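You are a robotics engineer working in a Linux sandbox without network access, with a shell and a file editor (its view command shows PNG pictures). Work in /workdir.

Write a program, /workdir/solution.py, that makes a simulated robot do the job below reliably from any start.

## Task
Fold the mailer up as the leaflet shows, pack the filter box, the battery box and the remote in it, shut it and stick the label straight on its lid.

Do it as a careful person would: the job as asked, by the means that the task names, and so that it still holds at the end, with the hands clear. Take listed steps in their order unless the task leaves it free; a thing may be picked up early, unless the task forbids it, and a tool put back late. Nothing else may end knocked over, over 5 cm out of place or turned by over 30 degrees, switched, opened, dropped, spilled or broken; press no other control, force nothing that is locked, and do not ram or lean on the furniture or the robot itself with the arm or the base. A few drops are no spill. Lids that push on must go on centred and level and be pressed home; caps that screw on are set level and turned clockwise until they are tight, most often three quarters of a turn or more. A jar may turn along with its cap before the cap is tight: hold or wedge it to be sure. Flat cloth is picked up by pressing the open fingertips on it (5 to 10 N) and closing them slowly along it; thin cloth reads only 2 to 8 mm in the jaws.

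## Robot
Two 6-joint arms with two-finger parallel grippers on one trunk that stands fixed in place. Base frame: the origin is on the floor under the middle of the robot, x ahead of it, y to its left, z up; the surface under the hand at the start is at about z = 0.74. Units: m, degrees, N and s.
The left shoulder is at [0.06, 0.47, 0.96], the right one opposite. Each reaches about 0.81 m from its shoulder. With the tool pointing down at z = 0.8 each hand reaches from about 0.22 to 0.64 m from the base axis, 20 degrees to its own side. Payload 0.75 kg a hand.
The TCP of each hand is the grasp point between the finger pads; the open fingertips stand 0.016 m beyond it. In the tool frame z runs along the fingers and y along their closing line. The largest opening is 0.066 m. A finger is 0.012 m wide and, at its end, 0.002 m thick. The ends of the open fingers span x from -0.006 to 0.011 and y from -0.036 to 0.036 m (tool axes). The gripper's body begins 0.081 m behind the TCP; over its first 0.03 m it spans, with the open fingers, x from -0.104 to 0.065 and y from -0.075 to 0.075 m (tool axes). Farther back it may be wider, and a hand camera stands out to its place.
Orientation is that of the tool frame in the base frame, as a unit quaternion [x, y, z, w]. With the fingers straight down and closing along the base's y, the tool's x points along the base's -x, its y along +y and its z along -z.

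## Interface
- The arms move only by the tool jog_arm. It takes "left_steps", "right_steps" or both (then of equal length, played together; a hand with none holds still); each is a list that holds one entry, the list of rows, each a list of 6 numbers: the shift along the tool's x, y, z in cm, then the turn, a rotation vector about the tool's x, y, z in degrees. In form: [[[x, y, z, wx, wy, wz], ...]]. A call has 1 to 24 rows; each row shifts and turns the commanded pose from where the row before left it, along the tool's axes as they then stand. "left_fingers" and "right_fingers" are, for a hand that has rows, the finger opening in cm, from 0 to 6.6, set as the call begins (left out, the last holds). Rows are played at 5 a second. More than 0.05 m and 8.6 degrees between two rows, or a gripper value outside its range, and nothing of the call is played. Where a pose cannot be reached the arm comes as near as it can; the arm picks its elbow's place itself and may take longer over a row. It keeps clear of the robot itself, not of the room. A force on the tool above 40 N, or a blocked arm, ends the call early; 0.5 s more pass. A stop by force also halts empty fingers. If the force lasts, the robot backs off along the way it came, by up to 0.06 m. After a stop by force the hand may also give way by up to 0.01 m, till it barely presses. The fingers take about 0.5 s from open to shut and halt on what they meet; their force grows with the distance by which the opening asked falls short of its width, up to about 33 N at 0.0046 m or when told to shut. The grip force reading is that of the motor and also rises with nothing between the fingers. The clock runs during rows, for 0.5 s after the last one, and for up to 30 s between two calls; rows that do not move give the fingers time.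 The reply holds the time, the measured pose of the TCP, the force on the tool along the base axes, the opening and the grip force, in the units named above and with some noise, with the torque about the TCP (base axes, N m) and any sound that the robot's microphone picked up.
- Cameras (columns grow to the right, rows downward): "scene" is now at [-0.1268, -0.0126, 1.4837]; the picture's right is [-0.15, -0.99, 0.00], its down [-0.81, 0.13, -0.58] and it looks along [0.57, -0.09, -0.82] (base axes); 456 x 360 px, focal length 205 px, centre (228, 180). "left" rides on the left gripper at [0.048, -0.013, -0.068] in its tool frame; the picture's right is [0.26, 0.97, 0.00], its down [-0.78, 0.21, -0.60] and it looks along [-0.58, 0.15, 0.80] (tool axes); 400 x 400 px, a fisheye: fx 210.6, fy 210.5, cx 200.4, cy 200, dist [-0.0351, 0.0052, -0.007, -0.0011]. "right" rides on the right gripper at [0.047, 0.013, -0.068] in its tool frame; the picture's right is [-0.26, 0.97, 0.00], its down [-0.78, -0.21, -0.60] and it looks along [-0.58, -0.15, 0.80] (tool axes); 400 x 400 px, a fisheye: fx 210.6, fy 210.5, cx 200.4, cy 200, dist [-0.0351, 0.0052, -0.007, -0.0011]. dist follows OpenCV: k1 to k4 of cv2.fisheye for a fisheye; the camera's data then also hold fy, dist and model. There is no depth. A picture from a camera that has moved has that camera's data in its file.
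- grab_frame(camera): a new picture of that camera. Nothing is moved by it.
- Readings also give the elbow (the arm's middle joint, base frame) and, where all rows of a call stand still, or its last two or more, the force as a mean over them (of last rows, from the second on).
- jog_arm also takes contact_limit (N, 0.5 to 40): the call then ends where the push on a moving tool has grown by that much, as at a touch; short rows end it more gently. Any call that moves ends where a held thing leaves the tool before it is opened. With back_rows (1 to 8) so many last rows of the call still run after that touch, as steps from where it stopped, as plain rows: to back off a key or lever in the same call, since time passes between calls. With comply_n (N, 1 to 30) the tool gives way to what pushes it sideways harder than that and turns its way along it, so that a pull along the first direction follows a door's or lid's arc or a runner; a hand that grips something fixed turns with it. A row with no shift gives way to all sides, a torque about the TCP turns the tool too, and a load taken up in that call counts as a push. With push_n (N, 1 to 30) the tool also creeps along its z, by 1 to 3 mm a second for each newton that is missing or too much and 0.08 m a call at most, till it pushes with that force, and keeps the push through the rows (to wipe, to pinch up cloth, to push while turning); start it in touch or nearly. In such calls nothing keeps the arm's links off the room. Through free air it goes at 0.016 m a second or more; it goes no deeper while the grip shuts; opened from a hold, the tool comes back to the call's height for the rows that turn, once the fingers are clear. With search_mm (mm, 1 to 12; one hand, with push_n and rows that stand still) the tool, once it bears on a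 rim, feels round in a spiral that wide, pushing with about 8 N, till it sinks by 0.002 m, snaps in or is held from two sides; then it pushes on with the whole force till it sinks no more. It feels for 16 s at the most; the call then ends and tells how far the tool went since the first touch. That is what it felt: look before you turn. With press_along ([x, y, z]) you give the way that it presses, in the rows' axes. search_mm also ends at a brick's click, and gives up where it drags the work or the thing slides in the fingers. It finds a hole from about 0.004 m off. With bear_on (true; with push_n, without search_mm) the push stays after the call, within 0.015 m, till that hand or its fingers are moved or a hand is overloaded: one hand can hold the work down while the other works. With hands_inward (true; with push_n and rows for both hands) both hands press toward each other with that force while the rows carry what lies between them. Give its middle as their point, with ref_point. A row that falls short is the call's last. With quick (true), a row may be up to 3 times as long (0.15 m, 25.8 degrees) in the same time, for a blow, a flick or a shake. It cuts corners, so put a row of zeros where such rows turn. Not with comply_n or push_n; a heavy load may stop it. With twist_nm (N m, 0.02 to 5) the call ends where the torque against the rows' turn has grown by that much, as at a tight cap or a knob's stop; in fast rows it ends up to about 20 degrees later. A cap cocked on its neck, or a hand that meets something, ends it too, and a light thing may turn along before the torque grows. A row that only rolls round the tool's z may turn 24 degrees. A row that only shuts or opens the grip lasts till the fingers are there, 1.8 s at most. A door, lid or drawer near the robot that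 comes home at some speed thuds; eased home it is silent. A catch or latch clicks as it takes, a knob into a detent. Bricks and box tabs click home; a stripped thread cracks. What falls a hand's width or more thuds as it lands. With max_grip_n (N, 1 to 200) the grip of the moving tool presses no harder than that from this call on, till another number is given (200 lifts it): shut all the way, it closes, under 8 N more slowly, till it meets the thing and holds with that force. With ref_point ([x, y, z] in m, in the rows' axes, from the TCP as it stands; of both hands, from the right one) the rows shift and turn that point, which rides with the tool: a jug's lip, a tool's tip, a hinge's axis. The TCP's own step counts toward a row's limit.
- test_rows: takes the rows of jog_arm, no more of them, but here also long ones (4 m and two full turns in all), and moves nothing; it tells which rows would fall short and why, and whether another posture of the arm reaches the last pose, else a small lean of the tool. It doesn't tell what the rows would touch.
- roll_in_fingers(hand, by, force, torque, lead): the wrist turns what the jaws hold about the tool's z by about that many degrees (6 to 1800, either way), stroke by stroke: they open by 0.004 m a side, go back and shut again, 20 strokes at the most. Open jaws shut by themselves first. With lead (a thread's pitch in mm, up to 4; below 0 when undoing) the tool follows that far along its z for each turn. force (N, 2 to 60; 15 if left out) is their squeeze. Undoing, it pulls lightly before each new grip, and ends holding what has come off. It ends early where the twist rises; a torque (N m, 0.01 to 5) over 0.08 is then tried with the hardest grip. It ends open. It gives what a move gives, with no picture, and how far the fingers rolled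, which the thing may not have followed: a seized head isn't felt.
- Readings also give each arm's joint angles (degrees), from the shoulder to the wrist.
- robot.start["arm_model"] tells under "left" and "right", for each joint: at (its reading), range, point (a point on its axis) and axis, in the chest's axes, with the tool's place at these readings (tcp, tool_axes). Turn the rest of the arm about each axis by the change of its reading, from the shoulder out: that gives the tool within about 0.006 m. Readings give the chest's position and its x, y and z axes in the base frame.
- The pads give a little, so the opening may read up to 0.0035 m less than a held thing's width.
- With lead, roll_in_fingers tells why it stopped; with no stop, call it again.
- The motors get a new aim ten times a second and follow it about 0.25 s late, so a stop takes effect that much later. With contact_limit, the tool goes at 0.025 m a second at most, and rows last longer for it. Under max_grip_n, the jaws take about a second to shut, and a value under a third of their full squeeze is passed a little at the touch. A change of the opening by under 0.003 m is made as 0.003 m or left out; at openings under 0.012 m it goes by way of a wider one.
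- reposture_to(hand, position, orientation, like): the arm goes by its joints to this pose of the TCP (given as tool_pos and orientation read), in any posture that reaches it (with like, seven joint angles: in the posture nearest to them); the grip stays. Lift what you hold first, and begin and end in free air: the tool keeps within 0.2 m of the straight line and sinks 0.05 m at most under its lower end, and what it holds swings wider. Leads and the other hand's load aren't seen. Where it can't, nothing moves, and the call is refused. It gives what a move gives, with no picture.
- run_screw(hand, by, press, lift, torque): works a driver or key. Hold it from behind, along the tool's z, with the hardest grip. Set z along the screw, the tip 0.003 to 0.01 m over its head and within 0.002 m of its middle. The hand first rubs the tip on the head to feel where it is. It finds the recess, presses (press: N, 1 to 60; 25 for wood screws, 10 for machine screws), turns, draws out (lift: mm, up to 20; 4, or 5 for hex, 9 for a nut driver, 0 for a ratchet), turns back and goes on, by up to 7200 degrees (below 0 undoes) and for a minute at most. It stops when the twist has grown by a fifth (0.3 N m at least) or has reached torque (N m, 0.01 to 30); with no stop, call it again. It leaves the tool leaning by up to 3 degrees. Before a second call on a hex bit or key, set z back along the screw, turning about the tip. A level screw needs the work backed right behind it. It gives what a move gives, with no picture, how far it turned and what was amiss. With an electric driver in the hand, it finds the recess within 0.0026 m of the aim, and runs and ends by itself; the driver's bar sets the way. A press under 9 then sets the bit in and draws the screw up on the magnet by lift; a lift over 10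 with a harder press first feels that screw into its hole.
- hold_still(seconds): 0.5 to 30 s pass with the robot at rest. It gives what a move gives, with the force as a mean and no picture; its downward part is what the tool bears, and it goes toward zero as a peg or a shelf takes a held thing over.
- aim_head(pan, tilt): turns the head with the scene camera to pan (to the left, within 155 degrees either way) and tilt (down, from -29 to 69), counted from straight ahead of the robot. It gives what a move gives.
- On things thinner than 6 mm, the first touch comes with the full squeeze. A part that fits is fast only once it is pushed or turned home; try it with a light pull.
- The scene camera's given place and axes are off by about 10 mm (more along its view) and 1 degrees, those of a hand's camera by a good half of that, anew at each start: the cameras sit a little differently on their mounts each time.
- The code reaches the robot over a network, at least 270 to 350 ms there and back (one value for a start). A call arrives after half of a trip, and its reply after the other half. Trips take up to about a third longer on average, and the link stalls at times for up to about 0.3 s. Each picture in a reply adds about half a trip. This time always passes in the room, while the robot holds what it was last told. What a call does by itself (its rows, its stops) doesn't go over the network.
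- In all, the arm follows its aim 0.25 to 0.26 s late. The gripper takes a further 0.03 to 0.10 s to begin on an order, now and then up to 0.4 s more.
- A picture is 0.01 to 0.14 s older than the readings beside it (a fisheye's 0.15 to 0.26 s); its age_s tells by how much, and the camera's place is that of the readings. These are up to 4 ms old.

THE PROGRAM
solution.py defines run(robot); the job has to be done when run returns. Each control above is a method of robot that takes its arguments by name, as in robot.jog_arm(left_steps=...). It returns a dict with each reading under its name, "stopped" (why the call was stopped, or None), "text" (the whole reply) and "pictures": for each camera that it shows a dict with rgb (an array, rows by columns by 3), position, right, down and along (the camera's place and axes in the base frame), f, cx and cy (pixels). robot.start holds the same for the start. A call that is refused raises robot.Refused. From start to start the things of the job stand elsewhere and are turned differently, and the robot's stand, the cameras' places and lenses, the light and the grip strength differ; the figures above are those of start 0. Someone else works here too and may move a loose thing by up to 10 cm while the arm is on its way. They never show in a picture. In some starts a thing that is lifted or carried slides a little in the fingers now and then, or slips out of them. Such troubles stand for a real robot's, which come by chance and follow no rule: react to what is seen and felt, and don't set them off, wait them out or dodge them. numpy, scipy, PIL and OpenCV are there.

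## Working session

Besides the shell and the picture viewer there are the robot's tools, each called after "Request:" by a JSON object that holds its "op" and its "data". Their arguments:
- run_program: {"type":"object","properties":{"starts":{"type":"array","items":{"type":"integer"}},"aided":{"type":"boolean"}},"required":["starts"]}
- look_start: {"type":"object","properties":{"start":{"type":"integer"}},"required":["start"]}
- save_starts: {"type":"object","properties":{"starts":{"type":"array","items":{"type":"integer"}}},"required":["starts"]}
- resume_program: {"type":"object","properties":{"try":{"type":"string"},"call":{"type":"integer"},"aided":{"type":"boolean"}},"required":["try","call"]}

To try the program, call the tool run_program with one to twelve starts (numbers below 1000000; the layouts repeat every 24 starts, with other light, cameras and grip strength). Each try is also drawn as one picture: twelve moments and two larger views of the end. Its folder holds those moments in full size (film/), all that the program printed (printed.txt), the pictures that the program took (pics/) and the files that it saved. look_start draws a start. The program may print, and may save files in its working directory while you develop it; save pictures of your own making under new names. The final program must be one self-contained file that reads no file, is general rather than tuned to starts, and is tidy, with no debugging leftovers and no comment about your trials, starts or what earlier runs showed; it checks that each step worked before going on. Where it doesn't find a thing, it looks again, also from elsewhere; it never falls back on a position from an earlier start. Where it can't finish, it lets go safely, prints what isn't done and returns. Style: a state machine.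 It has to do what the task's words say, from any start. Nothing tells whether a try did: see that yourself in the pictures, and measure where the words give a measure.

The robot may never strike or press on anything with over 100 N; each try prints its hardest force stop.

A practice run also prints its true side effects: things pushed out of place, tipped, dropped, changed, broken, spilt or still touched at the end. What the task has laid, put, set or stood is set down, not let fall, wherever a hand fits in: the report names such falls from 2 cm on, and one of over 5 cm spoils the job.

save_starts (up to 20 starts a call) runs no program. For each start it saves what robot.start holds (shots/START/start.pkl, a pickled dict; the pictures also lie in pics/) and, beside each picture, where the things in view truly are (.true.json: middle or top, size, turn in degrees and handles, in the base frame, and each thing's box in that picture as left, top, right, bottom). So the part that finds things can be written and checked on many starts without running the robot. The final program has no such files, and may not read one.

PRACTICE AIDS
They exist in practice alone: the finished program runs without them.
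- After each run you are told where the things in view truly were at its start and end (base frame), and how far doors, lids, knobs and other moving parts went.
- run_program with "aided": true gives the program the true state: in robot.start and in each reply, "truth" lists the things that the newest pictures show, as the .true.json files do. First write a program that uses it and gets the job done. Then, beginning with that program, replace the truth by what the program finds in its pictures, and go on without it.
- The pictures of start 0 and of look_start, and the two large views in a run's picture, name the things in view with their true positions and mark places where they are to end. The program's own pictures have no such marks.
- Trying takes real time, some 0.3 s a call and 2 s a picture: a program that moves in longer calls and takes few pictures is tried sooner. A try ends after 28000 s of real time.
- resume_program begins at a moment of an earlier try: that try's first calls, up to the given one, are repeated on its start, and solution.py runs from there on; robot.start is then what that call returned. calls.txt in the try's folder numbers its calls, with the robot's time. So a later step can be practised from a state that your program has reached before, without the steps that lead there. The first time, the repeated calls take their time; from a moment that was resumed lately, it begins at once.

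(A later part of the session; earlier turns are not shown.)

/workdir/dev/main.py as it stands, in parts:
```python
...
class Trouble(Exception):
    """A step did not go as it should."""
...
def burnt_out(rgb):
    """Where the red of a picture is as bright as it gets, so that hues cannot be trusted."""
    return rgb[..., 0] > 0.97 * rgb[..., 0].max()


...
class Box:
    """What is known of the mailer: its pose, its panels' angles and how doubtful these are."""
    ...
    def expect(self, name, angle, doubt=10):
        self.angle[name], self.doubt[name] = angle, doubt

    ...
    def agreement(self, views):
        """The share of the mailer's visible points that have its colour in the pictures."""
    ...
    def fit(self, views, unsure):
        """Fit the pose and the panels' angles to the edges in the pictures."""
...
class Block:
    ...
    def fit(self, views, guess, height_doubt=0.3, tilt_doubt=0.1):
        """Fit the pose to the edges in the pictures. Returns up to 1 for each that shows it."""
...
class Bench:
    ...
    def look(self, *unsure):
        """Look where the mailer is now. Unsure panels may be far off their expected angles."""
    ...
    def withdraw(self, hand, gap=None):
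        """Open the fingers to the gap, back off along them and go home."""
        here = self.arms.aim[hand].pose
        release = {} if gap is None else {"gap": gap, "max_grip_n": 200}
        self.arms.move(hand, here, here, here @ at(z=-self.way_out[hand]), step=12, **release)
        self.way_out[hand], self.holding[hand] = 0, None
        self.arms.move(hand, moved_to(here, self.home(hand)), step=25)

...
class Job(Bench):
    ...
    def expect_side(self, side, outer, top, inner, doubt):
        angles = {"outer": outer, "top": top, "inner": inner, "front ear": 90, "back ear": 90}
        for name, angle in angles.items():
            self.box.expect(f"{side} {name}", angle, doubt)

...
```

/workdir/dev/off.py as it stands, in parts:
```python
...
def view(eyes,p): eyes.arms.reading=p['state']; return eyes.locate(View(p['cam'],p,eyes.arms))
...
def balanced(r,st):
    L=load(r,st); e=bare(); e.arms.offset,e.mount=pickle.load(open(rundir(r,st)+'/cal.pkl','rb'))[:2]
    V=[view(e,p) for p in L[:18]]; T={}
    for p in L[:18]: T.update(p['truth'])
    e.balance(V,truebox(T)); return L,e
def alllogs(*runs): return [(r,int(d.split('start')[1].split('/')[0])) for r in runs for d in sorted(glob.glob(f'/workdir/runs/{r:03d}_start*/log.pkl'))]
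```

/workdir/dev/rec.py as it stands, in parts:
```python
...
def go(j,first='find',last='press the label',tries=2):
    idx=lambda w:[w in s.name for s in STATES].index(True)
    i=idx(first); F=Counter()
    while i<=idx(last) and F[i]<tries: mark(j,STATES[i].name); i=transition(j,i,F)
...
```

```bash
cd /workdir && dev/py <<'E'
def side_to(b,side,o,t,i,d):
    for n,a in {"outer":o,"top":t,"inner":i,"front ear":90,"back ear":90}.items(): b.expect(f'{side} {n}',a,d)
for r,st in alllogs(76)[:7]:
    L,e=balanced(r,st); o=f'{st}'
    for i,p in enumerate(L):
        if 'box' in p and p['tag'] in('raise_side/confirm/take','roll_side/take'):
            side='right' if p['box']['angle']['right outer']>20 else 'left'
            V=[view(e,q) for q in L[i-2:i+1]]; b=Box(); b.__dict__=copy.deepcopy(p['before'])
            side_to(b,side,90,80,99,1); b.fit(V,[side+' outer']); b.fit(V,[side+' outer'])
            o+=f" {side[0]} true{p['truth']['mailer '+TRUE[side+' outer']]['now']:.0f} got{b.angle[side+' outer']:.0f} a{b.agreement(V):.2f};"
    print(o)
E
```

```text
24 l true1 got2 a0.99; l true62 got51 a0.96; l true90 got89 a0.98; r true47 got47 a0.98; r true90 got89 a0.98;
25 l true62 got51 a0.95; l true90 got90 a0.98; r true47 got47 a0.99; r true90 got91 a0.99;
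26 l true63 got51 a0.97; l true90 got89 a0.97; r true47 got47 a0.98; r true90 got89 a0.99;
30 l true51 got51 a0.97; l true90 got90 a0.98; r true61 got47 a0.98; r true90 got90 a0.98;
32 l true50 got50 a0.96; l true90 got92 a0.99; r true58 got46 a0.94; r true90 got89 a0.98;
34 l true63 got50 a0.95; l true90 got90 a0.99; r true46 got47 a0.99; r true90 got90 a0.99;
36 l true61 got51 a0.92; l true90 got93 a0.97; r true47 got47 a0.95; r true90 got90 a0.98;
```

```bash
cd /workdir && dev/ed <<'E'
sub('''        if not self.arms.clicks:
            self.expect_side(side, 52, 50, 65, 10)
            raise Trouble(f"the {side} wall did not click home")
        self.withdraw(side, 30)
        self.look()
''','''        self.withdraw(side, 30)
        self.look(f"{side} outer")
        if not self.arms.clicks and self.box.angle[f"{side} outer"] < 82:
            self.expect_side(side, 52, 50, 65, 10)
            raise Trouble(f"the {side} wall sprang open again")
        self.expect_side(side, 90, 80, 99, 1)
''')
E
dev/mr <<'E'
go(j,tries=3)
E
python dev/dry2.py '[0]' | tail -3
```

```text
trouble_in:1772/fold_tuck:1632/sweep:1276/approach:1150 r-elbow -1  @0 [0]
trouble_in:1772/fold_tuck:1632/sweep:1276/approach:1153 r-elbow -2  @0 [0]
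trouble_in:1772/peel_label:1692 r-feeder 4 f+ @0 [0]
```

Request:
{"op": "run_program", "data": {"starts": [53,52,102,5005,5045,120,121,122,123,127], "aided": true}}

```text
start 53: the program ran to its end; ended at 1478 s after 663 calls; force stops 0; side effects: none; picture: runs/082_start53/film.png
truly, at the start (base frame, m): mailer middle [0.349, -0.001, 0.742], turned -90.0 degrees; filter box middle [0.467, 0.323, 0.756], turned -74.0 degrees; mailer inside top [0.353, -0.001, 0.743], turned -90.0 degrees; battery box middle [0.544, 0.344, 0.757], turned -68.0 degrees; remote middle [0.393, 0.303, 0.757], turned -81.0 degrees; label middle [0.306, -0.354, 0.815], turned -90.0 degrees; mailer left inner wall middle [0.349, 0.188, 0.741], turned to -0.0 degrees (shut 90.0, open 0.0); mailer left wall top middle [0.349, 0.154, 0.742], turned to -0.0 degrees (shut 90.0, open 0.0); order board middle [0.462, 0.322, 0.744], turned -75.0 degrees; mailer left outer wall middle [0.349, 0.119, 0.742], turned to 0.0 degrees (shut 90.0, open 0.0); mailer left back ear middle [0.431, 0.106, 0.741], turned to 0.0 degrees (shut 90.0, open 0.0); mailer front wall middle [0.266, -0.001, 0.742], turned to -0.0 degrees (shut 90.0, open 0.0); mailer left front ear middle [0.268, 0.107, 0.742], turned to -0.0 degrees (shut 90.0, open 0.0); mailer right front ear middle [0.266, -0.108, 0.742], turned to -0.0 degrees (shut 90.0, open 0.0); mailer right outer wall middle [0.348, -0.121, 0.742], turned to -0.0 degrees (shut 90.0, open 0.0); mailer left lid wing middle [0.513, 0.098, 0.741], turned to 0.0 degrees (shut 90.0, open 0.0)
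truly, at the end (base frame, m): label middle [0.37, 0.004, 0.804], turned -72.0 degrees; mailer right wall top middle [0.389, -0.063, 0.805], turned to 81.6 degrees (shut 90.0, open 0.0); mailer left wall top middle [0.34, 0.101, 0.804], turned to 94.6 degrees (shut 90.0, open 0.0); mailer right outer wall middle [0.39, -0.066, 0.773], turned to 89.6 degrees (shut 90.0, open 0.0); mailer right inner wall middle [0.388, -0.059, 0.775], turned to 97.6 degrees (shut 90.0, open 0.0); order board middle [0.464, 0.323, 0.744], turned -75.0 degrees; label feeder middle [0.356, -0.353, 0.777], turned -91.0 degrees; mailer left outer wall middle [0.339, 0.104, 0.773], turned to 89.6 degrees (shut 90.0, open 0.0); mailer left lid wing middle [0.344, 0.094, 0.779], turned to 89.0 degrees (shut 90.0, open 0.0); mailer left inner wall middle [0.341, 0.097, 0.773], turned to 84.8 degrees (shut 90.0, open 0.0); mailer lid middle [0.365, 0.019, 0.802], turned to 91.5 degrees (shut 90.0, open 0.0); mailer back wall middle [0.413, 0.034, 0.773], turned to 91.1 degrees (shut 90.0, open 0.0); mailer front wall middle [0.315, 0.004, 0.773], turned to 89.2 degrees (shut 90.0, open 0.0); mailer leaflet middle [0.779, 0.033, 0.873], turned -98.0 degrees
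truly, parts that move: mailer left inner wall turns from 90 (shut) to 0 (open) degrees: -0 at the start, -0.1 to 102 on the way, 84.8 at the end; mailer left wall top turns from 90 (shut) to 0 (open) degrees: -0 at the start, -0 to 94.6 on the way, 94.6 at the end; mailer left outer wall turns from 90 (shut) to 0 (open) degrees: 0 at the start, -0.3 to 90.7 on the way, 89.6 at the end; mailer left back ear turns from 90 (shut) to 0 (open) degrees: 0 at the start, -20.5 to 172 on the way, 89.5 at the end; mailer front wall turns from 90 (shut) to 0 (open) degrees: -0 at the start, -0 to 141.3 on the way, 89.2 at the end; mailer left front ear turns from 90 (shut) to 0 (open) degrees: -0 at the start, -44.8 to 172 on the way, 89.5 at the end; mailer right front ear turns from 90 (shut) to 0 (open) degrees: -0 at the start, -13.3 to 172 on the way, 89.6 at the end; mailer right outer wall turns from 90 (shut) to 0 (open) degrees: -0 at the start, -0 to 90.6 on the way, 89.6 at the end

start 52: the program ran to its end; ended at 1513 s after 673 calls; force stops 0; side effects: none; picture: runs/082_start52/film.png
truly, at the start (base frame, m): mailer middle [0.355, -0.018, 0.741], turned -63.0 degrees; filter box middle [0.461, 0.346, 0.756], turned 139.0 degrees; mailer inside top [0.359, -0.017, 0.743], turned -63.0 degrees; battery box middle [0.409, 0.286, 0.756], turned 146.0 degrees; remote middle [0.512, 0.404, 0.756], turned 133.0 degrees; label middle [0.3, -0.369, 0.815], turned -98.0 degrees; order board middle [0.465, 0.35, 0.744], turned 139.0 degrees; mailer left lid wing middle [0.456, 0.145, 0.741], turned to 0.0 degrees (shut 90.0, open 0.0); mailer front wall middle [0.281, -0.056, 0.741], turned to 0.0 degrees (shut 90.0, open 0.0); mailer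 left front ear middle [0.234, 0.041, 0.741], turned to -0.0 degrees (shut 90.0, open 0.0); mailer left outer wall middle [0.301, 0.089, 0.741], turned to -0.0 degrees (shut 90.0, open 0.0); mailer left back ear middle [0.379, 0.114, 0.741], turned to 0.0 degrees (shut 90.0, open 0.0); mailer right front ear middle [0.331, -0.151, 0.741], turned to -0.0 degrees (shut 90.0, open 0.0); mailer back wall middle [0.429, 0.019, 0.741], turned to -0.0 degrees (shut 90.0, open 0.0); mailer left wall top middle [0.285, 0.12, 0.741], turned to -0.0 degrees (shut 90.0, open 0.0); mailer right outer wall middle [0.409, -0.125, 0.741], turned to -0.0 degrees (shut 90.0, open 0.0)
truly, at the end (base frame, m): label middle [0.366, -0.004, 0.804], turned -76.0 degrees; mailer right wall top middle [0.385, -0.072, 0.805], turned to 79.7 degrees (shut 90.0, open 0.0); mailer left wall top middle [0.344, 0.094, 0.804], turned to 94.0 degrees (shut 90.0, open 0.0); mailer right outer wall middle [0.386, -0.075, 0.773], turned to 89.6 degrees (shut 90.0, open 0.0); mailer right inner wall middle [0.384, -0.068, 0.775], turned to 99.5 degrees (shut 90.0, open 0.0); mailer left outer wall middle [0.343, 0.097, 0.773], turned to 89.6 degrees (shut 90.0, open 0.0); mailer left inner wall middle [0.345, 0.09, 0.773], turned to 85.3 degrees (shut 90.0, open 0.0); order board middle [0.464, 0.35, 0.744], turned 139.0 degrees; label feeder middle [0.348, -0.375, 0.777], turned -98.0 degrees; mailer lid middle [0.365, 0.011, 0.802], turned to 91.5 degrees (shut 90.0, open 0.0); mailer back wall middle [0.414, 0.023, 0.773], turned to 91.1 degrees (shut 90.0, open 0.0); mailer front wall middle [0.314, -0.002, 0.773], turned to 89.2 degrees (shut 90.0, open 0.0); mailer leaflet middle [0.789, -0.018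, 0.873], turned -80.0 degrees
truly, parts that move: mailer left lid wing turns from 90 (shut) to 0 (open) degrees: 0 at the start, 0 to 158.7 on the way, 93 at the end; mailer front wall turns from 90 (shut) to 0 (open) degrees: 0 at the start, 0 to 141 on the way, 89.2 at the end; mailer left front ear turns from 90 (shut) to 0 (open) degrees: -0 at the start, -22.2 to 172 on the way, 89.8 at the end; mailer left outer wall turns from 90 (shut) to 0 (open) degrees: -0 at the start, -0 to 90.7 on the way, 89.6 at the end; mailer left back ear turns from 90 (shut) to 0 (open) degrees: 0 at the start, -23.8 to 172 on the way, 89.8 at the end; mailer right front ear turns from 90 (shut) to 0 (open) degrees: -0 at the start, -12.7 to 172 on the way, 89.5 at the end; mailer back wall turns from 90 (shut) to 0 (open) degrees: -0 at the start, -0 to 139.7 on the way, 91.1 at the end; mailer left wall top turns from 90 (shut) to 0 (open) degrees: -0 at the start, -0 to 94 on the way, 94 at the end

start 102: the program ran to its end; ended at 1188 s after 569 calls; force stops 0; side effects: none; picture: runs/082_start102/film.png
truly, at the start (base frame, m): mailer middle [0.328, -0.081, 0.741], turned -72.0 degrees; filter box middle [0.369, 0.25, 0.756], turned 72.0 degrees; mailer inside top [0.331, -0.08, 0.743], turned -72.0 degrees; battery box middle [0.293, 0.276, 0.756], turned 78.0 degrees; remote middle [0.441, 0.225, 0.756], turned 65.0 degrees; label middle [0.323, -0.501, 0.815], turned -80.0 degrees; order board middle [0.373, 0.248, 0.744], turned 71.0 degrees; mailer left lid wing middle [0.454, 0.064, 0.741], turned to 0.0 degrees (shut 90.0, open 0.0); mailer left back ear middle [0.373, 0.046, 0.741], turned to 0.0 degrees (shut 90.0, open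 0.0); mailer left inner wall middle [0.271, 0.099, 0.741], turned to -0.0 degrees (shut 90.0, open 0.0); mailer left wall top middle [0.281, 0.067, 0.741], turned to -0.0 degrees (shut 90.0, open 0.0); mailer left outer wall middle [0.291, 0.034, 0.741], turned to -0.0 degrees (shut 90.0, open 0.0); mailer front wall middle [0.249, -0.106, 0.741], turned to 0.0 degrees (shut 90.0, open 0.0); mailer right outer wall middle [0.364, -0.195, 0.741], turned to -0.0 degrees (shut 90.0, open 0.0); mailer back wall middle [0.407, -0.056, 0.741], turned to -0.0 degrees (shut 90.0, open 0.0); mailer right front ear middle [0.282, -0.208, 0.741], turned to -0.0 degrees (shut 90.0, open 0.0)
truly, at the end (base frame, m): mailer middle [0.359, 0.017, 0.741], turned -89.0 degrees; filter box middle [0.353, 0.059, 0.751], turned 3.0 degrees; mailer inside top [0.363, 0.017, 0.743], turned -89.0 degrees; battery box middle [0.387, -0.01, 0.751], turned -90.0 degrees; remote middle [0.441, 0.225, 0.756], turned 65.0 degrees; label middle [0.323, -0.501, 0.815], turned -80.0 degrees; mailer left lid wing middle [0.408, 0.118, 0.854], turned to 0.2 degrees (shut 90.0, open 0.0); mailer right lid wing middle [0.411, -0.082, 0.854], turned to 1.0 degrees (shut 90.0, open 0.0); order board middle [0.373, 0.248, 0.744], turned 71.0 degrees; mailer left wall top middle [0.357, 0.103, 0.805], turned to 82.0 degrees (shut 90.0, open 0.0); mailer right wall top middle [0.36, -0.068, 0.805], turned to 80.6 degrees (shut 90.0, open 0.0); mailer left outer wall middle [0.357, 0.106, 0.773], turned to 89.6 degrees (shut 90.0, open 0.0); mailer right outer wall middle [0.36, -0.071, 0.773], turned to 89.6 degrees (shut 90.0, open 0.0); mailer left inner wall middle [0.357, 0.099, 0.775], turned to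 97.3 degrees (shut 90.0, open 0.0); mailer right inner wall middle [0.36, -0.064, 0.775], turned to 98.6 degrees (shut 90.0, open 0.0); mailer tuck flap middle [0.409, 0.018, 0.932], turned to -0.0 degrees (shut 90.0, open 0.0)
truly, parts that move: mailer left lid wing turns from 90 (shut) to 0 (open) degrees: 0 at the start, 0 to 0.2 on the way, 0.2 at the end; mailer left back ear turns from 90 (shut) to 0 (open) degrees: 0 at the start, -23.3 to 172 on the way, 89.5 at the end; mailer left inner wall turns from 90 (shut) to 0 (open) degrees: -0 at the start, -0 to 100.4 on the way, 97.3 at the end; mailer left wall top turns from 90 (shut) to 0 (open) degrees: -0 at the start, -0 to 98.4 on the way, 82 at the end; mailer left outer wall turns from 90 (shut) to 0 (open) degrees: -0 at the start, -0 to 90.7 on the way, 89.6 at the end; mailer front wall turns from 90 (shut) to 0 (open) degrees: 0 at the start, 0 to 145.9 on the way, 90.2 at the end; mailer right outer wall turns from 90 (shut) to 0 (open) degrees: -0 at the start, -0 to 90.6 on the way, 89.6 at the end; mailer back wall turns from 90 (shut) to 0 (open) degrees: -0 at the start, -0 to 139.9 on the way, 90.2 at the end

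start 5005: the program ran to its end; ended at 1460 s after 702 calls; force stops 0; side effects: none; picture: runs/082_start5005/film.png
truly, at the start (base frame, m): mailer middle [0.351, -0.056, 0.741], turned -53.0 degrees; filter box middle [0.434, 0.244, 0.756], turned 97.0 degrees; mailer inside top [0.354, -0.054, 0.743], turned -53.0 degrees; battery box middle [0.355, 0.234, 0.756], turned 104.0 degrees; remote middle [0.511, 0.253, 0.756], turned 91.0 degrees; label middle [0.34, -0.462, 0.815], turned -106.0 degrees; mailer front wall middle [0.284, -0.106, 0.741], turned to 0.0 degrees (shut 90.0, open 0.0); mailer right front ear middle [0.35, -0.191, 0.741], turned to -0.0 degrees (shut 90.0, open 0.0); mailer right outer wall middle [0.423, -0.153, 0.741], turned to -0.0 degrees (shut 90.0, open 0.0); mailer right wall top middle [0.443, -0.18, 0.741], turned to -0.0 degrees (shut 90.0, open 0.0); mailer right inner wall middle [0.464, -0.208, 0.741], turned to -0.0 degrees (shut 90.0, open 0.0); mailer back wall middle [0.417, -0.007, 0.741], turned to -0.0 degrees (shut 90.0, open 0.0); mailer left front ear middle [0.221, -0.019, 0.741], turned to -0.0 degrees (shut 90.0, open 0.0); mailer right back ear middle [0.48, -0.094, 0.741], turned to 0.0 degrees (shut 90.0, open 0.0); mailer left outer wall middle [0.279, 0.04, 0.741], turned to -0.0 degrees (shut 90.0, open 0.0); mailer left back ear middle [0.351, 0.078, 0.741], turned to 0.0 degrees (shut 90.0, open 0.0)
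truly, at the end (base frame, m): label middle [0.369, -0.003, 0.804], turned -75.0 degrees; mailer right wall top middle [0.39, -0.069, 0.805], turned to 80.6 degrees (shut 90.0, open 0.0); order board middle [0.439, 0.245, 0.744], turned 97.0 degrees; mailer left wall top middle [0.346, 0.096, 0.804], turned to 94.8 degrees (shut 90.0, open 0.0); mailer right outer wall middle [0.39, -0.072, 0.773], turned to 89.6 degrees (shut 90.0, open 0.0); mailer right inner wall middle [0.389, -0.065, 0.775], turned to 98.7 degrees (shut 90.0, open 0.0); mailer left outer wall middle [0.345, 0.099, 0.773], turned to 89.6 degrees (shut 90.0, open 0.0); mailer left inner wall middle [0.347, 0.092, 0.773], turned to 84.6 degrees (shut 90.0, open 0.0); mailer lid middle [0.368, 0.013, 0.802], turned to 91.5 degrees (shut 90.0, open 0.0); mailer back wall middle [0.417, 0.026, 0.773], turned to 91.2 degrees (shut 90.0, open 0.0); mailer front wall middle [0.318, 0.0, 0.773], turned to 89.2 degrees (shut 90.0, open 0.0); label feeder middle [0.386, -0.475, 0.777], turned -107.0 degrees; mailer leaflet middle [0.772, -0.144, 0.873], turned -102.0 degrees
truly, parts that move: mailer front wall turns from 90 (shut) to 0 (open) degrees: 0 at the start, 0 to 142.4 on the way, 89.2 at the end; mailer right front ear turns from 90 (shut) to 0 (open) degrees: -0 at the start, -16 to 172 on the way, 89.5 at the end; mailer right outer wall turns from 90 (shut) to 0 (open) degrees: -0 at the start, -0 to 90.7 on the way, 89.6 at the end; mailer right wall top turns from 90 (shut) to 0 (open) degrees: -0 at the start, -0 to 98.7 on the way, 80.6 at the end; mailer right inner wall turns from 90 (shut) to 0 (open) degrees: -0 at the start, -0 to 109.7 on the way, 98.7 at the end; mailer back wall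 turns from 90 (shut) to 0 (open) degrees: -0 at the start, -0 to 138.7 on the way, 91.2 at the end; mailer left front ear turns from 90 (shut) to 0 (open) degrees: -0 at the start, -21.8 to 172 on the way, 89.4 at the end; mailer right back ear turns from 90 (shut) to 0 (open) degrees: 0 at the start, -1.2 to 172 on the way, 89.5 at the end

start 5045: the program ran to its end; ended at 1517 s after 694 calls; force stops 0; side effects: none; picture: runs/082_start5045/film.png
truly, at the start (base frame, m): mailer middle [0.349, -0.001, 0.742], turned -90.0 degrees; filter box middle [0.467, 0.324, 0.756], turned -74.0 degrees; mailer inside top [0.353, -0.001, 0.743], turned -90.0 degrees; battery box middle [0.544, 0.345, 0.757], turned -68.0 degrees; remote middle [0.393, 0.303, 0.757], turned -81.0 degrees; label middle [0.306, -0.354, 0.815], turned -90.0 degrees; mailer back wall middle [0.432, -0.001, 0.741], turned to 0.0 degrees (shut 90.0, open 0.0); mailer right outer wall middle [0.348, -0.121, 0.742], turned to -0.0 degrees (shut 90.0, open 0.0); mailer front wall middle [0.266, 0.0, 0.742], turned to -0.0 degrees (shut 90.0, open 0.0); mailer right back ear middle [0.43, -0.109, 0.741], turned to 0.0 degrees (shut 90.0, open 0.0); mailer right front ear middle [0.267, -0.108, 0.742], turned to -0.0 degrees (shut 90.0, open 0.0); mailer right wall top middle [0.348, -0.156, 0.742], turned to -0.0 degrees (shut 90.0, open 0.0); mailer left outer wall middle [0.349, 0.119, 0.742], turned to 0.0 degrees (shut 90.0, open 0.0); mailer right inner wall middle [0.348, -0.19, 0.742], turned to -0.0 degrees (shut 90.0, open 0.0); mailer left back ear middle [0.431, 0.106, 0.741], turned to 0.0 degrees (shut 90.0, open 0.0); mailer lid middle [0.513, -0.002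, 0.741], turned to -0.0 degrees (shut 90.0, open 0.0)
truly, at the end (base frame, m): label middle [0.367, -0.009, 0.804], turned -75.0 degrees; mailer right wall top middle [0.386, -0.075, 0.805], turned to 80.1 degrees (shut 90.0, open 0.0); mailer left wall top middle [0.343, 0.09, 0.805], turned to 79.6 degrees (shut 90.0, open 0.0); mailer right outer wall middle [0.387, -0.078, 0.773], turned to 89.7 degrees (shut 90.0, open 0.0); label feeder middle [0.355, -0.353, 0.777], turned -91.0 degrees; mailer right inner wall middle [0.385, -0.071, 0.775], turned to 99.1 degrees (shut 90.0, open 0.0); mailer left outer wall middle [0.343, 0.093, 0.773], turned to 89.6 degrees (shut 90.0, open 0.0); mailer left inner wall middle [0.344, 0.086, 0.775], turned to 99.6 degrees (shut 90.0, open 0.0); order board middle [0.465, 0.325, 0.744], turned -75.0 degrees; mailer lid middle [0.365, 0.008, 0.802], turned to 91.5 degrees (shut 90.0, open 0.0); mailer back wall middle [0.414, 0.02, 0.773], turned to 91.1 degrees (shut 90.0, open 0.0); mailer front wall middle [0.315, -0.006, 0.773], turned to 89.2 degrees (shut 90.0, open 0.0); mailer leaflet middle [0.779, 0.034, 0.873], turned -98.0 degrees
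truly, parts that move: mailer back wall turns from 90 (shut) to 0 (open) degrees: 0 at the start, 0 to 140.4 on the way, 91.1 at the end; mailer right outer wall turns from 90 (shut) to 0 (open) degrees: -0 at the start, -0 to 90.7 on the way, 89.7 at the end; mailer front wall turns from 90 (shut) to 0 (open) degrees: -0 at the start, -0 to 138.2 on the way, 89.2 at the end; mailer right back ear turns from 90 (shut) to 0 (open) degrees: 0 at the start, -1.3 to 172 on the way, 89.8 at the end; mailer right front ear turns from 90 (shut) to 0 (open) degrees: -0 at the start, -6.7 to 172 on the way, 89.8 at the end; mailer right wall top turns from 90 (shut) to 0 (open) degrees: -0 at the start, -0 to 98.9 on the way, 80.1 at the end; mailer left outer wall turns from 90 (shut) to 0 (open) degrees: 0 at the start, -1.7 to 90.7 on the way, 89.6 at the end; mailer right inner wall turns from 90 (shut) to 0 (open) degrees: -0 at the start, -0.1 to 110.9 on the way, 99.1 at the end

start 120: the program ran to its end; ended at 1428 s after 656 calls; force stops 0; side effects: none; picture: runs/082_start120/film.png
truly, at the start (base frame, m): mailer middle [0.353, 0.044, 0.741], turned -59.0 degrees; filter box middle [0.408, 0.331, 0.756], turned -89.0 degrees; mailer inside top [0.357, 0.046, 0.743], turned -59.0 degrees; battery box middle [0.488, 0.332, 0.756], turned -82.0 degrees; remote middle [0.331, 0.33, 0.756], turned -95.0 degrees; label middle [0.371, -0.388, 0.815], turned -54.0 degrees; mailer front wall middle [0.283, 0.002, 0.741], turned to 0.0 degrees (shut 90.0, open 0.0); mailer right front ear middle [0.339, -0.09, 0.741], turned to -0.0 degrees (shut 90.0, open 0.0); mailer left front ear middle [0.228, 0.095, 0.741], turned to -0.0 degrees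 (shut 90.0, open 0.0); mailer right outer wall middle [0.415, -0.059, 0.741], turned to -0.0 degrees (shut 90.0, open 0.0); mailer left inner wall middle [0.256, 0.206, 0.741], turned to -0.0 degrees (shut 90.0, open 0.0); order board middle [0.403, 0.331, 0.744], turned -89.0 degrees; mailer left wall top middle [0.274, 0.177, 0.741], turned to -0.0 degrees (shut 90.0, open 0.0); mailer left back ear middle [0.368, 0.179, 0.741], turned to 0.0 degrees (shut 90.0, open 0.0); mailer right wall top middle [0.433, -0.088, 0.741], turned to -0.0 degrees (shut 90.0, open 0.0); mailer left outer wall middle [0.292, 0.147, 0.741], turned to -0.0 degrees (shut 90.0, open 0.0)
truly, at the end (base frame, m): label middle [0.362, 0.002, 0.804], turned -74.0 degrees; mailer right wall top middle [0.383, -0.067, 0.805], turned to 79.8 degrees (shut 90.0, open 0.0); mailer left wall top middle [0.337, 0.097, 0.804], turned to 94.1 degrees (shut 90.0, open 0.0); mailer right outer wall middle [0.383, -0.071, 0.773], turned to 89.6 degrees (shut 90.0, open 0.0); order board middle [0.403, 0.331, 0.744], turned -89.0 degrees; label feeder middle [0.411, -0.36, 0.777], turned -54.0 degrees; mailer right inner wall middle [0.382, -0.064, 0.775], turned to 99.5 degrees (shut 90.0, open 0.0); mailer left outer wall middle [0.337, 0.1, 0.773], turned to 89.6 degrees (shut 90.0, open 0.0); mailer left lid wing middle [0.341, 0.09, 0.779], turned to 89.7 degrees (shut 90.0, open 0.0); mailer left inner wall middle [0.338, 0.093, 0.773], turned to 85.2 degrees (shut 90.0, open 0.0); mailer lid middle [0.36, 0.015, 0.802], turned to 91.5 degrees (shut 90.0, open 0.0); mailer back wall middle [0.409, 0.028, 0.773], turned to 91.1 degrees (shut 90.0, open 0.0); mailer front wall middle [0.31,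 0.001, 0.773], turned to 89.2 degrees (shut 90.0, open 0.0); mailer leaflet middle [0.78, -0.075, 0.873], turned -87.0 degrees
truly, parts that move: mailer front wall turns from 90 (shut) to 0 (open) degrees: 0 at the start, 0 to 139.2 on the way, 89.2 at the end; mailer right front ear turns from 90 (shut) to 0 (open) degrees: -0 at the start, -8.9 to 172 on the way, 89.6 at the end; mailer left front ear turns from 90 (shut) to 0 (open) degrees: -0 at the start, -23 to 172 on the way, 89.5 at the end; mailer right outer wall turns from 90 (shut) to 0 (open) degrees: -0 at the start, -0.1 to 90.7 on the way, 89.6 at the end; mailer left inner wall turns from 90 (shut) to 0 (open) degrees: -0 at the start, -0 to 110.2 on the way, 85.2 at the end; mailer left wall top turns from 90 (shut) to 0 (open) degrees: -0 at the start, -0 to 94.1 on the way, 94.1 at the end; mailer left back ear turns from 90 (shut) to 0 (open) degrees: 0 at the start, -23.7 to 172 on the way, 89.5 at the end; mailer right wall top turns from 90 (shut) to 0 (open) degrees: -0 at the start, -0 to 99 on the way, 79.8 at the end

start 121: the program ran to its end; ended at 1489 s after 686 calls; force stops 0; side effects: none; picture: runs/082_start121/film.png
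truly, at the start (base frame, m): mailer middle [0.331, -0.032, 0.741], turned -65.0 degrees; filter box middle [0.373, 0.343, 0.756], turned -130.0 degrees; mailer inside top [0.334, -0.03, 0.743], turned -65.0 degrees; battery box middle [0.433, 0.291, 0.756], turned -124.0 degrees; remote middle [0.314, 0.393, 0.756], turned -137.0 degrees; label middle [0.379, -0.392, 0.815], turned -63.0 degrees; mailer front wall middle [0.256, -0.067, 0.741], turned to 0.0 degrees (shut 90.0, open 0.0); mailer right front ear middle [0.303, -0.164, 0.741], turned to -0.0 degrees (shut 90.0, open 0.0); order board middle [0.369, 0.346, 0.744], turned -131.0 degrees; mailer right outer wall middle [0.382, -0.14, 0.741], turned to -0.0 degrees (shut 90.0, open 0.0); mailer left front ear middle [0.211, 0.031, 0.741], turned to -0.0 degrees (shut 90.0, open 0.0); mailer right wall top middle [0.397, -0.172, 0.741], turned to -0.0 degrees (shut 90.0, open 0.0); mailer back wall middle [0.406, 0.004, 0.741], turned to -0.0 degrees (shut 90.0, open 0.0); mailer left outer wall middle [0.28, 0.077, 0.741], turned to -0.0 degrees (shut 90.0, open 0.0); mailer right back ear middle [0.45, -0.094, 0.741], turned to 0.0 degrees (shut 90.0, open 0.0); mailer right inner wall middle [0.411, -0.203, 0.741], turned to -0.0 degrees (shut 90.0, open 0.0)
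truly, at the end (base frame, m): label middle [0.373, -0.009, 0.804], turned -74.0 degrees; mailer right wall top middle [0.393, -0.076, 0.805], turned to 80.1 degrees (shut 90.0, open 0.0); mailer left wall top middle [0.35, 0.088, 0.805], turned to 86.6 degrees (shut 90.0, open 0.0); mailer right outer wall middle [0.394, -0.08, 0.773], turned to 89.7 degrees (shut 90.0, open 0.0); label feeder middle [0.424, -0.369, 0.777], turned -63.0 degrees; mailer left outer wall middle [0.349, 0.092, 0.773], turned to 89.6 degrees (shut 90.0, open 0.0); mailer right inner wall middle [0.393, -0.073, 0.775], turned to 99.2 degrees (shut 90.0, open 0.0); mailer left inner wall middle [0.351, 0.085, 0.774], turned to 92.7 degrees (shut 90.0, open 0.0); order board middle [0.369, 0.347, 0.744], turned -131.0 degrees; mailer lid middle [0.372, 0.006, 0.802], turned to 91.5 degrees (shut 90.0, open 0.0); mailer back wall middle [0.421, 0.019, 0.773], turned to 91.1 degrees (shut 90.0, open 0.0); mailer front wall middle [0.322, -0.007, 0.773], turned to 89.2 degrees (shut 90.0, open 0.0); mailer leaflet middle [0.783, -0.03, 0.873], turned -96.0 degrees
truly, parts that move: mailer front wall turns from 90 (shut) to 0 (open) degrees: 0 at the start, 0 to 138.7 on the way, 89.2 at the end; mailer right front ear turns from 90 (shut) to 0 (open) degrees: -0 at the start, -7.9 to 172 on the way, 89.7 at the end; mailer right outer wall turns from 90 (shut) to 0 (open) degrees: -0 at the start, -0 to 90.7 on the way, 89.7 at the end; mailer left front ear turns from 90 (shut) to 0 (open) degrees: -0 at the start, -22 to 172 on the way, 89.4 at the end; mailer right wall top turns from 90 (shut) to 0 (open) degrees: -0 at the start, -0 to 98.9 on the way, 80.1 at the end; mailer back wall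 turns from 90 (shut) to 0 (open) degrees: -0 at the start, -0 to 140.1 on the way, 91.1 at the end; mailer left outer wall turns from 90 (shut) to 0 (open) degrees: -0 at the start, -0 to 90.7 on the way, 89.6 at the end; mailer right back ear turns from 90 (shut) to 0 (open) degrees: 0 at the start, -1.3 to 172 on the way, 89.8 at the end

start 122: the program ran to its end; ended at 1402 s after 631 calls; force stops 0; side effects: none; picture: runs/082_start122/film.png
truly, at the start (base frame, m): mailer middle [0.347, 0.01, 0.741], turned -69.0 degrees; filter box middle [0.444, 0.343, 0.756], turned 108.0 degrees; mailer inside top [0.351, 0.011, 0.743], turned -69.0 degrees; battery box middle [0.368, 0.319, 0.756], turned 115.0 degrees; remote middle [0.518, 0.367, 0.756], turned 102.0 degrees; label middle [0.389, -0.322, 0.815], turned -76.0 degrees; mailer right outer wall middle [0.39, -0.102, 0.741], turned to -0.0 degrees (shut 90.0, open 0.0); mailer front wall middle [0.27, -0.02, 0.741], turned to 0.0 degrees (shut 90.0, open 0.0); mailer right front ear middle [0.309, -0.12, 0.741], turned to -0.0 degrees (shut 90.0, open 0.0); mailer back wall middle [0.425, 0.039, 0.741], turned to -0.0 degrees (shut 90.0, open 0.0); mailer right wall top middle [0.402, -0.135, 0.741], turned to -0.0 degrees (shut 90.0, open 0.0); mailer right back ear middle [0.462, -0.062, 0.741], turned to 0.0 degrees (shut 90.0, open 0.0); mailer right inner wall middle [0.414, -0.167, 0.741], turned to -0.0 degrees (shut 90.0, open 0.0); mailer left outer wall middle [0.304, 0.122, 0.741], turned to -0.0 degrees (shut 90.0, open 0.0); mailer left front ear middle [0.233, 0.081, 0.741], turned to -0.0 degrees (shut 90.0, open 0.0); mailer left back ear middle [0.385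, 0.139, 0.741], turned to 0.0 degrees (shut 90.0, open 0.0)
truly, at the end (base frame, m): label middle [0.362, -0.008, 0.804], turned -78.0 degrees; label feeder middle [0.437, -0.31, 0.777], turned -77.0 degrees; mailer right wall top middle [0.376, -0.077, 0.805], turned to 80.1 degrees (shut 90.0, open 0.0); mailer left wall top middle [0.342, 0.09, 0.805], turned to 85.4 degrees (shut 90.0, open 0.0); mailer right outer wall middle [0.376, -0.08, 0.773], turned to 89.6 degrees (shut 90.0, open 0.0); mailer right inner wall middle [0.375, -0.073, 0.775], turned to 99.1 degrees (shut 90.0, open 0.0); mailer left outer wall middle [0.342, 0.094, 0.773], turned to 89.6 degrees (shut 90.0, open 0.0); mailer left inner wall middle [0.343, 0.087, 0.774], turned to 93.9 degrees (shut 90.0, open 0.0); order board middle [0.449, 0.345, 0.744], turned 108.0 degrees; mailer lid middle [0.359, 0.007, 0.802], turned to 91.5 degrees (shut 90.0, open 0.0); mailer back wall middle [0.409, 0.017, 0.773], turned to 91.1 degrees (shut 90.0, open 0.0); mailer front wall middle [0.308, -0.003, 0.773], turned to 89.2 degrees (shut 90.0, open 0.0)
truly, parts that move: mailer right outer wall turns from 90 (shut) to 0 (open) degrees: -0 at the start, -0 to 90.7 on the way, 89.6 at the end; mailer front wall turns from 90 (shut) to 0 (open) degrees: 0 at the start, 0 to 141.5 on the way, 89.2 at the end; mailer right front ear turns from 90 (shut) to 0 (open) degrees: -0 at the start, -13.7 to 172 on the way, 89.5 at the end; mailer back wall turns from 90 (shut) to 0 (open) degrees: -0 at the start, -0 to 139.8 on the way, 91.1 at the end; mailer right wall top turns from 90 (shut) to 0 (open) degrees: -0 at the start, -0 to 98.9 on the way, 80.1 at the end; mailer right back ear turns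 from 90 (shut) to 0 (open) degrees: 0 at the start, -1.2 to 172 on the way, 89.6 at the end; mailer right inner wall turns from 90 (shut) to 0 (open) degrees: -0 at the start, -0 to 110.3 on the way, 99.1 at the end; mailer left outer wall turns from 90 (shut) to 0 (open) degrees: -0 at the start, -0 to 90.7 on the way, 89.6 at the end

start 123: the program ran to its end; ended at 1417 s after 647 calls; force stops 0; side effects: none; picture: runs/082_start123/film.png
truly, at the start (base frame, m): mailer middle [0.324, -0.023, 0.741], turned -57.0 degrees; filter box middle [0.38, 0.301, 0.756], turned -97.0 degrees; mailer inside top [0.327, -0.021, 0.743], turned -57.0 degrees; battery box middle [0.459, 0.29, 0.756], turned -91.0 degrees; remote middle [0.303, 0.312, 0.756], turned -104.0 degrees; label middle [0.334, -0.422, 0.815], turned -92.0 degrees; mailer right front ear middle [0.315, -0.157, 0.741], turned to -0.0 degrees (shut 90.0, open 0.0); mailer right outer wall middle [0.39, -0.123, 0.741], turned to -0.0 degrees (shut 90.0, open 0.0); mailer right wall top middle [0.409, -0.152, 0.741], turned to -0.0 degrees (shut 90.0, open 0.0); mailer front wall middle [0.255, -0.068, 0.741], turned to 0.0 degrees (shut 90.0, open 0.0); mailer right inner wall middle [0.428, -0.18, 0.741], turned to -0.0 degrees (shut 90.0, open 0.0); mailer right back ear middle [0.451, -0.068, 0.741], turned to 0.0 degrees (shut 90.0, open 0.0); mailer back wall middle [0.394, 0.023, 0.741], turned to -0.0 degrees (shut 90.0, open 0.0); order board middle [0.375, 0.302, 0.744], turned -98.0 degrees; mailer left front ear middle [0.197, 0.022, 0.741], turned to -0.0 degrees (shut 90.0, open 0.0); mailer right lid wing middle [0.516, -0.016, 0.741], turned to 0.0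 degrees (shut 90.0, open 0.0)
truly, at the end (base frame, m): label middle [0.373, -0.01, 0.804], turned -76.0 degrees; mailer right wall top middle [0.394, -0.082, 0.805], turned to 81.6 degrees (shut 90.0, open 0.0); mailer left wall top middle [0.356, 0.084, 0.805], turned to 80.3 degrees (shut 90.0, open 0.0); order board middle [0.375, 0.302, 0.744], turned -98.0 degrees; mailer right outer wall middle [0.395, -0.085, 0.773], turned to 89.6 degrees (shut 90.0, open 0.0); mailer right inner wall middle [0.393, -0.078, 0.775], turned to 97.7 degrees (shut 90.0, open 0.0); mailer left outer wall middle [0.355, 0.087, 0.773], turned to 89.6 degrees (shut 90.0, open 0.0); mailer left inner wall middle [0.356, 0.08, 0.775], turned to 98.9 degrees (shut 90.0, open 0.0); label feeder middle [0.384, -0.424, 0.777], turned -92.0 degrees; mailer lid middle [0.375, 0.001, 0.802], turned to 91.5 degrees (shut 90.0, open 0.0); mailer back wall middle [0.424, 0.012, 0.773], turned to 91.1 degrees (shut 90.0, open 0.0); mailer front wall middle [0.324, -0.011, 0.773], turned to 89.2 degrees (shut 90.0, open 0.0); mailer leaflet middle [0.775, -0.082, 0.873], turned -84.0 degrees
truly, parts that move: mailer right front ear turns from 90 (shut) to 0 (open) degrees: -0 at the start, -17.4 to 172 on the way, 89.5 at the end; mailer right outer wall turns from 90 (shut) to 0 (open) degrees: -0 at the start, -0.1 to 90.7 on the way, 89.6 at the end; mailer right wall top turns from 90 (shut) to 0 (open) degrees: -0 at the start, -0 to 99 on the way, 81.6 at the end; mailer front wall turns from 90 (shut) to 0 (open) degrees: 0 at the start, 0 to 142.8 on the way, 89.2 at the end; mailer right inner wall turns from 90 (shut) to 0 (open) degrees: -0 at the start, -0 to 99 on the way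, 97.7 at the end; mailer right back ear turns from 90 (shut) to 0 (open) degrees: 0 at the start, -1.3 to 172 on the way, 89.5 at the end; mailer back wall turns from 90 (shut) to 0 (open) degrees: -0 at the start, -0 to 140.2 on the way, 91.1 at the end; mailer left front ear turns from 90 (shut) to 0 (open) degrees: -0 at the start, -27.2 to 172 on the way, 89.7 at the end

start 127: the program ran to its end; ended at 1449 s after 639 calls; force stops 0; side effects: none; picture: runs/082_start127/film.png
truly, at the start (base frame, m): mailer middle [0.32, -0.005, 0.741], turned -62.0 degrees; filter box middle [0.412, 0.323, 0.756], turned -81.0 degrees; mailer inside top [0.324, -0.003, 0.743], turned -62.0 degrees; battery box middle [0.491, 0.335, 0.756], turned -74.0 degrees; remote middle [0.336, 0.311, 0.756], turned -87.0 degrees; label middle [0.373, -0.392, 0.815], turned -91.0 degrees; order board middle [0.407, 0.322, 0.744], turned -81.0 degrees; mailer left lid wing middle [0.419, 0.16, 0.741], turned to 0.0 degrees (shut 90.0, open 0.0); mailer left back ear middle [0.342, 0.128, 0.741], turned to 0.0 degrees (shut 90.0, open 0.0); mailer left inner wall middle [0.232, 0.162, 0.741], turned to -0.0 degrees (shut 90.0, open 0.0); mailer left wall top middle [0.248, 0.132, 0.741], turned to -0.0 degrees (shut 90.0, open 0.0); mailer tuck flap middle [0.534, 0.108, 0.741], turned to -0.0 degrees (shut 90.0, open 0.0); mailer front wall middle [0.247, -0.043, 0.741], turned to 0.0 degrees (shut 90.0, open 0.0); mailer lid middle [0.466, 0.072, 0.741], turned to -0.0 degrees (shut 90.0, open 0.0); mailer left outer wall middle [0.264, 0.101, 0.741], turned to -0.0 degrees (shut 90.0, open 0.0); mailer right front ear middle [0.298, -0.138, 0.741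], turned to -0.0 degrees (shut 90.0, open 0.0)
truly, at the end (base frame, m): label middle [0.362, -0.008, 0.804], turned -76.0 degrees; mailer right wall top middle [0.382, -0.078, 0.805], turned to 79.9 degrees (shut 90.0, open 0.0); mailer left wall top middle [0.341, 0.088, 0.804], turned to 94.8 degrees (shut 90.0, open 0.0); mailer right outer wall middle [0.382, -0.081, 0.773], turned to 89.7 degrees (shut 90.0, open 0.0); order board middle [0.407, 0.322, 0.744], turned -81.0 degrees; mailer right inner wall middle [0.381, -0.074, 0.775], turned to 99.3 degrees (shut 90.0, open 0.0); mailer left outer wall middle [0.341, 0.091, 0.773], turned to 89.6 degrees (shut 90.0, open 0.0); mailer left lid wing middle [0.345, 0.079, 0.779], turned to 92.8 degrees (shut 90.0, open 0.0); mailer left inner wall middle [0.342, 0.084, 0.773], turned to 84.6 degrees (shut 90.0, open 0.0); label feeder middle [0.421, -0.392, 0.777], turned -91.0 degrees; mailer lid middle [0.362, 0.005, 0.802], turned to 91.5 degrees (shut 90.0, open 0.0); mailer back wall middle [0.411, 0.017, 0.773], turned to 91.1 degrees (shut 90.0, open 0.0); mailer front wall middle [0.311, -0.007, 0.773], turned to 89.2 degrees (shut 90.0, open 0.0); mailer leaflet middle [0.773, -0.109, 0.873], turned -85.0 degrees
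truly, parts that move: mailer left lid wing turns from 90 (shut) to 0 (open) degrees: 0 at the start, 0 to 159.1 on the way, 92.8 at the end; mailer left back ear turns from 90 (shut) to 0 (open) degrees: 0 at the start, -23.9 to 172 on the way, 89.5 at the end; mailer left inner wall turns from 90 (shut) to 0 (open) degrees: -0 at the start, -0 to 104.1 on the way, 84.6 at the end; mailer left wall top turns from 90 (shut) to 0 (open) degrees: -0 at the start, -0 to 94.8 on the way, 94.8 at the end; mailer tuck flap turns from 90 (shut) to 0 (open) degrees: -0 at the start, -0 to 112.4 on the way, 88.1 at the end; mailer front wall turns from 90 (shut) to 0 (open) degrees: 0 at the start, 0 to 139.8 on the way, 89.2 at the end; mailer lid turns from 90 (shut) to 0 (open) degrees: -0 at the start, -0.4 to 91.5 on the way, 91.5 at the end; mailer left outer wall turns from 90 (shut) to 0 (open) degrees: -0 at the start, -0 to 90.7 on the way, 89.6 at the end
```

```bash
cd /workdir; grep -E "^(Trying|Standing|EXC|   !)" runs/082_start*/out.txt | grep -v -e click -e "held thing" | cut -c6-200; for f in runs/082_start*/out.txt; do echo -n "$(dirname $f | cut -d/ -f2): "; awk '/== roll the left/,/== fold the right back/;/== roll the right/,/== pick up the filter/' $f | grep -o -E "(back|front|lt|rt)=[0-9]+|click|Trying|left the tool|== roll" | tr '\n' ' '; echo; done; awk '/== pick up the remote/,0' runs/082_start102/out.txt | cut -c1-170 | head -20
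```

```text
082_start102/out.txt:Trying to pick up the remote: the remote was not found.
082_start102/out.txt:Trying to pick up the remote: the remote was not found.
082_start102/out.txt:Trying to pick up the remote: the remote was not found.
082_start53/out.txt:Trying to pick up the battery box: the battery box has been moved.
082_start102: == roll front=87 lt=43 back=90 left the tool left the tool click lt=82 == roll rt=55 left the tool left the tool click rt=81 
082_start120: == roll front=83 lt=42 back=90 front=82 left the tool lt=78 front=91 back=82 click back=88 == roll rt=54 left the tool left the tool click rt=80 
082_start121: == roll front=82 lt=42 back=89 left the tool lt=77 front=90 click == roll rt=54 rt=78 front=90 click 
082_start122: == roll front=84 lt=41 back=88 left the tool left the tool click front=88 lt=80 == roll rt=54 click rt=80 
082_start123: == roll front=85 lt=42 back=90 left the tool click front=88 lt=80 == roll rt=54 left the tool click left the tool rt=81 
082_start127: == roll front=83 lt=41 back=90 left the tool left the tool click front=88 lt=80 == roll rt=54 left the tool left the tool click rt=80 
082_start5005: == roll front=84 lt=41 back=89 left the tool left the tool click front=88 lt=80 == roll rt=54 left the tool click rt=80 
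082_start5045: == roll front=82 lt=42 back=90 left the tool left the tool lt=77 front=90 click lt=80 == roll rt=54 left the tool left the tool front=90 rt=69 click rt=80 
082_start52: == roll front=84 lt=42 back=89 left the tool lt=70 front=89 click lt=80 == roll rt=54 left the tool click rt=80 
082_start53: == roll front=84 lt=43 back=90 left the tool left the tool left the tool click front=88 lt=80 == roll rt=54 left the tool left the tool click rt=82 
== pick up the remote call 491 t1035
177 trouble_in/pick_up/find/search remote q0.13 e[ 9 -6  0] -0 tilt0 moved[ 6 -4  0  0  0 -5]
178 trouble_in/pick_up/find/search remote q0.09 e[ -45 -236    0] 26 tilt0 moved[ 6 14  0  0  0  1]
179 trouble_in/pick_up/find/search remote q0.10 e[-4  3  0] -88 tilt0 moved[ 2  4  0  0  0 -3]
180 trouble_in/pick_up/find/search remote q0.19 e[-96 412   0] 14 tilt0 moved[ 3 -8  0  0  0  9]
Trying to pick up the remote: the remote was not found.
183 trouble_in/recover (364,14,1) a98 e(5,-3,-0)
== pick up the remote call 517 t1086
185 trouble_in/pick_up/find/search remote q0.35 e[ 8 -6  0] -0 tilt0 moved[ 6 -4  0  0  0 -5]
186 trouble_in/pick_up/find/search remote q0.10 e[ 9 -5  1] -1 tilt0 moved[4 3 0 0 0 4]
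187 trouble_in/pick_up/find/search remote q0.07 e[ 9 -5  1] -2 tilt0 moved[ 6 24  0  0  0 13]
188 trouble_in/pick_up/find/search remote q0.10 e[-86 428   1] 44 tilt0 moved[ 1  2  0  0  0 -1]
Trying to pick up the remote: the remote was not found.
191 trouble_in/recover (364,14,1) a98 e(5,-3,-0)
== pick up the remote call 543 t1136
193 trouble_in/pick_up/find/search remote q0.38 e[ 9 -6  0] -1 tilt0 moved[ 6 -4  0  0  0 -6]
194 trouble_in/pick_up/find/search remote q0.13 e[ -47 -227    1] 29 tilt0 moved[ 4 -7  0  0  0  4]
195 trouble_in/pick_up/find/search remote q0.07 e[20 -3  0] -89 tilt0 moved[  3 -16   0   0   0  -4]
196 trouble_in/pick_up/find/search remote q0.25 e[-92 431   1] 13 tilt0 moved[-1  1  0  0  0  8]
Trying to pick up the remote: the remote was not found.
```

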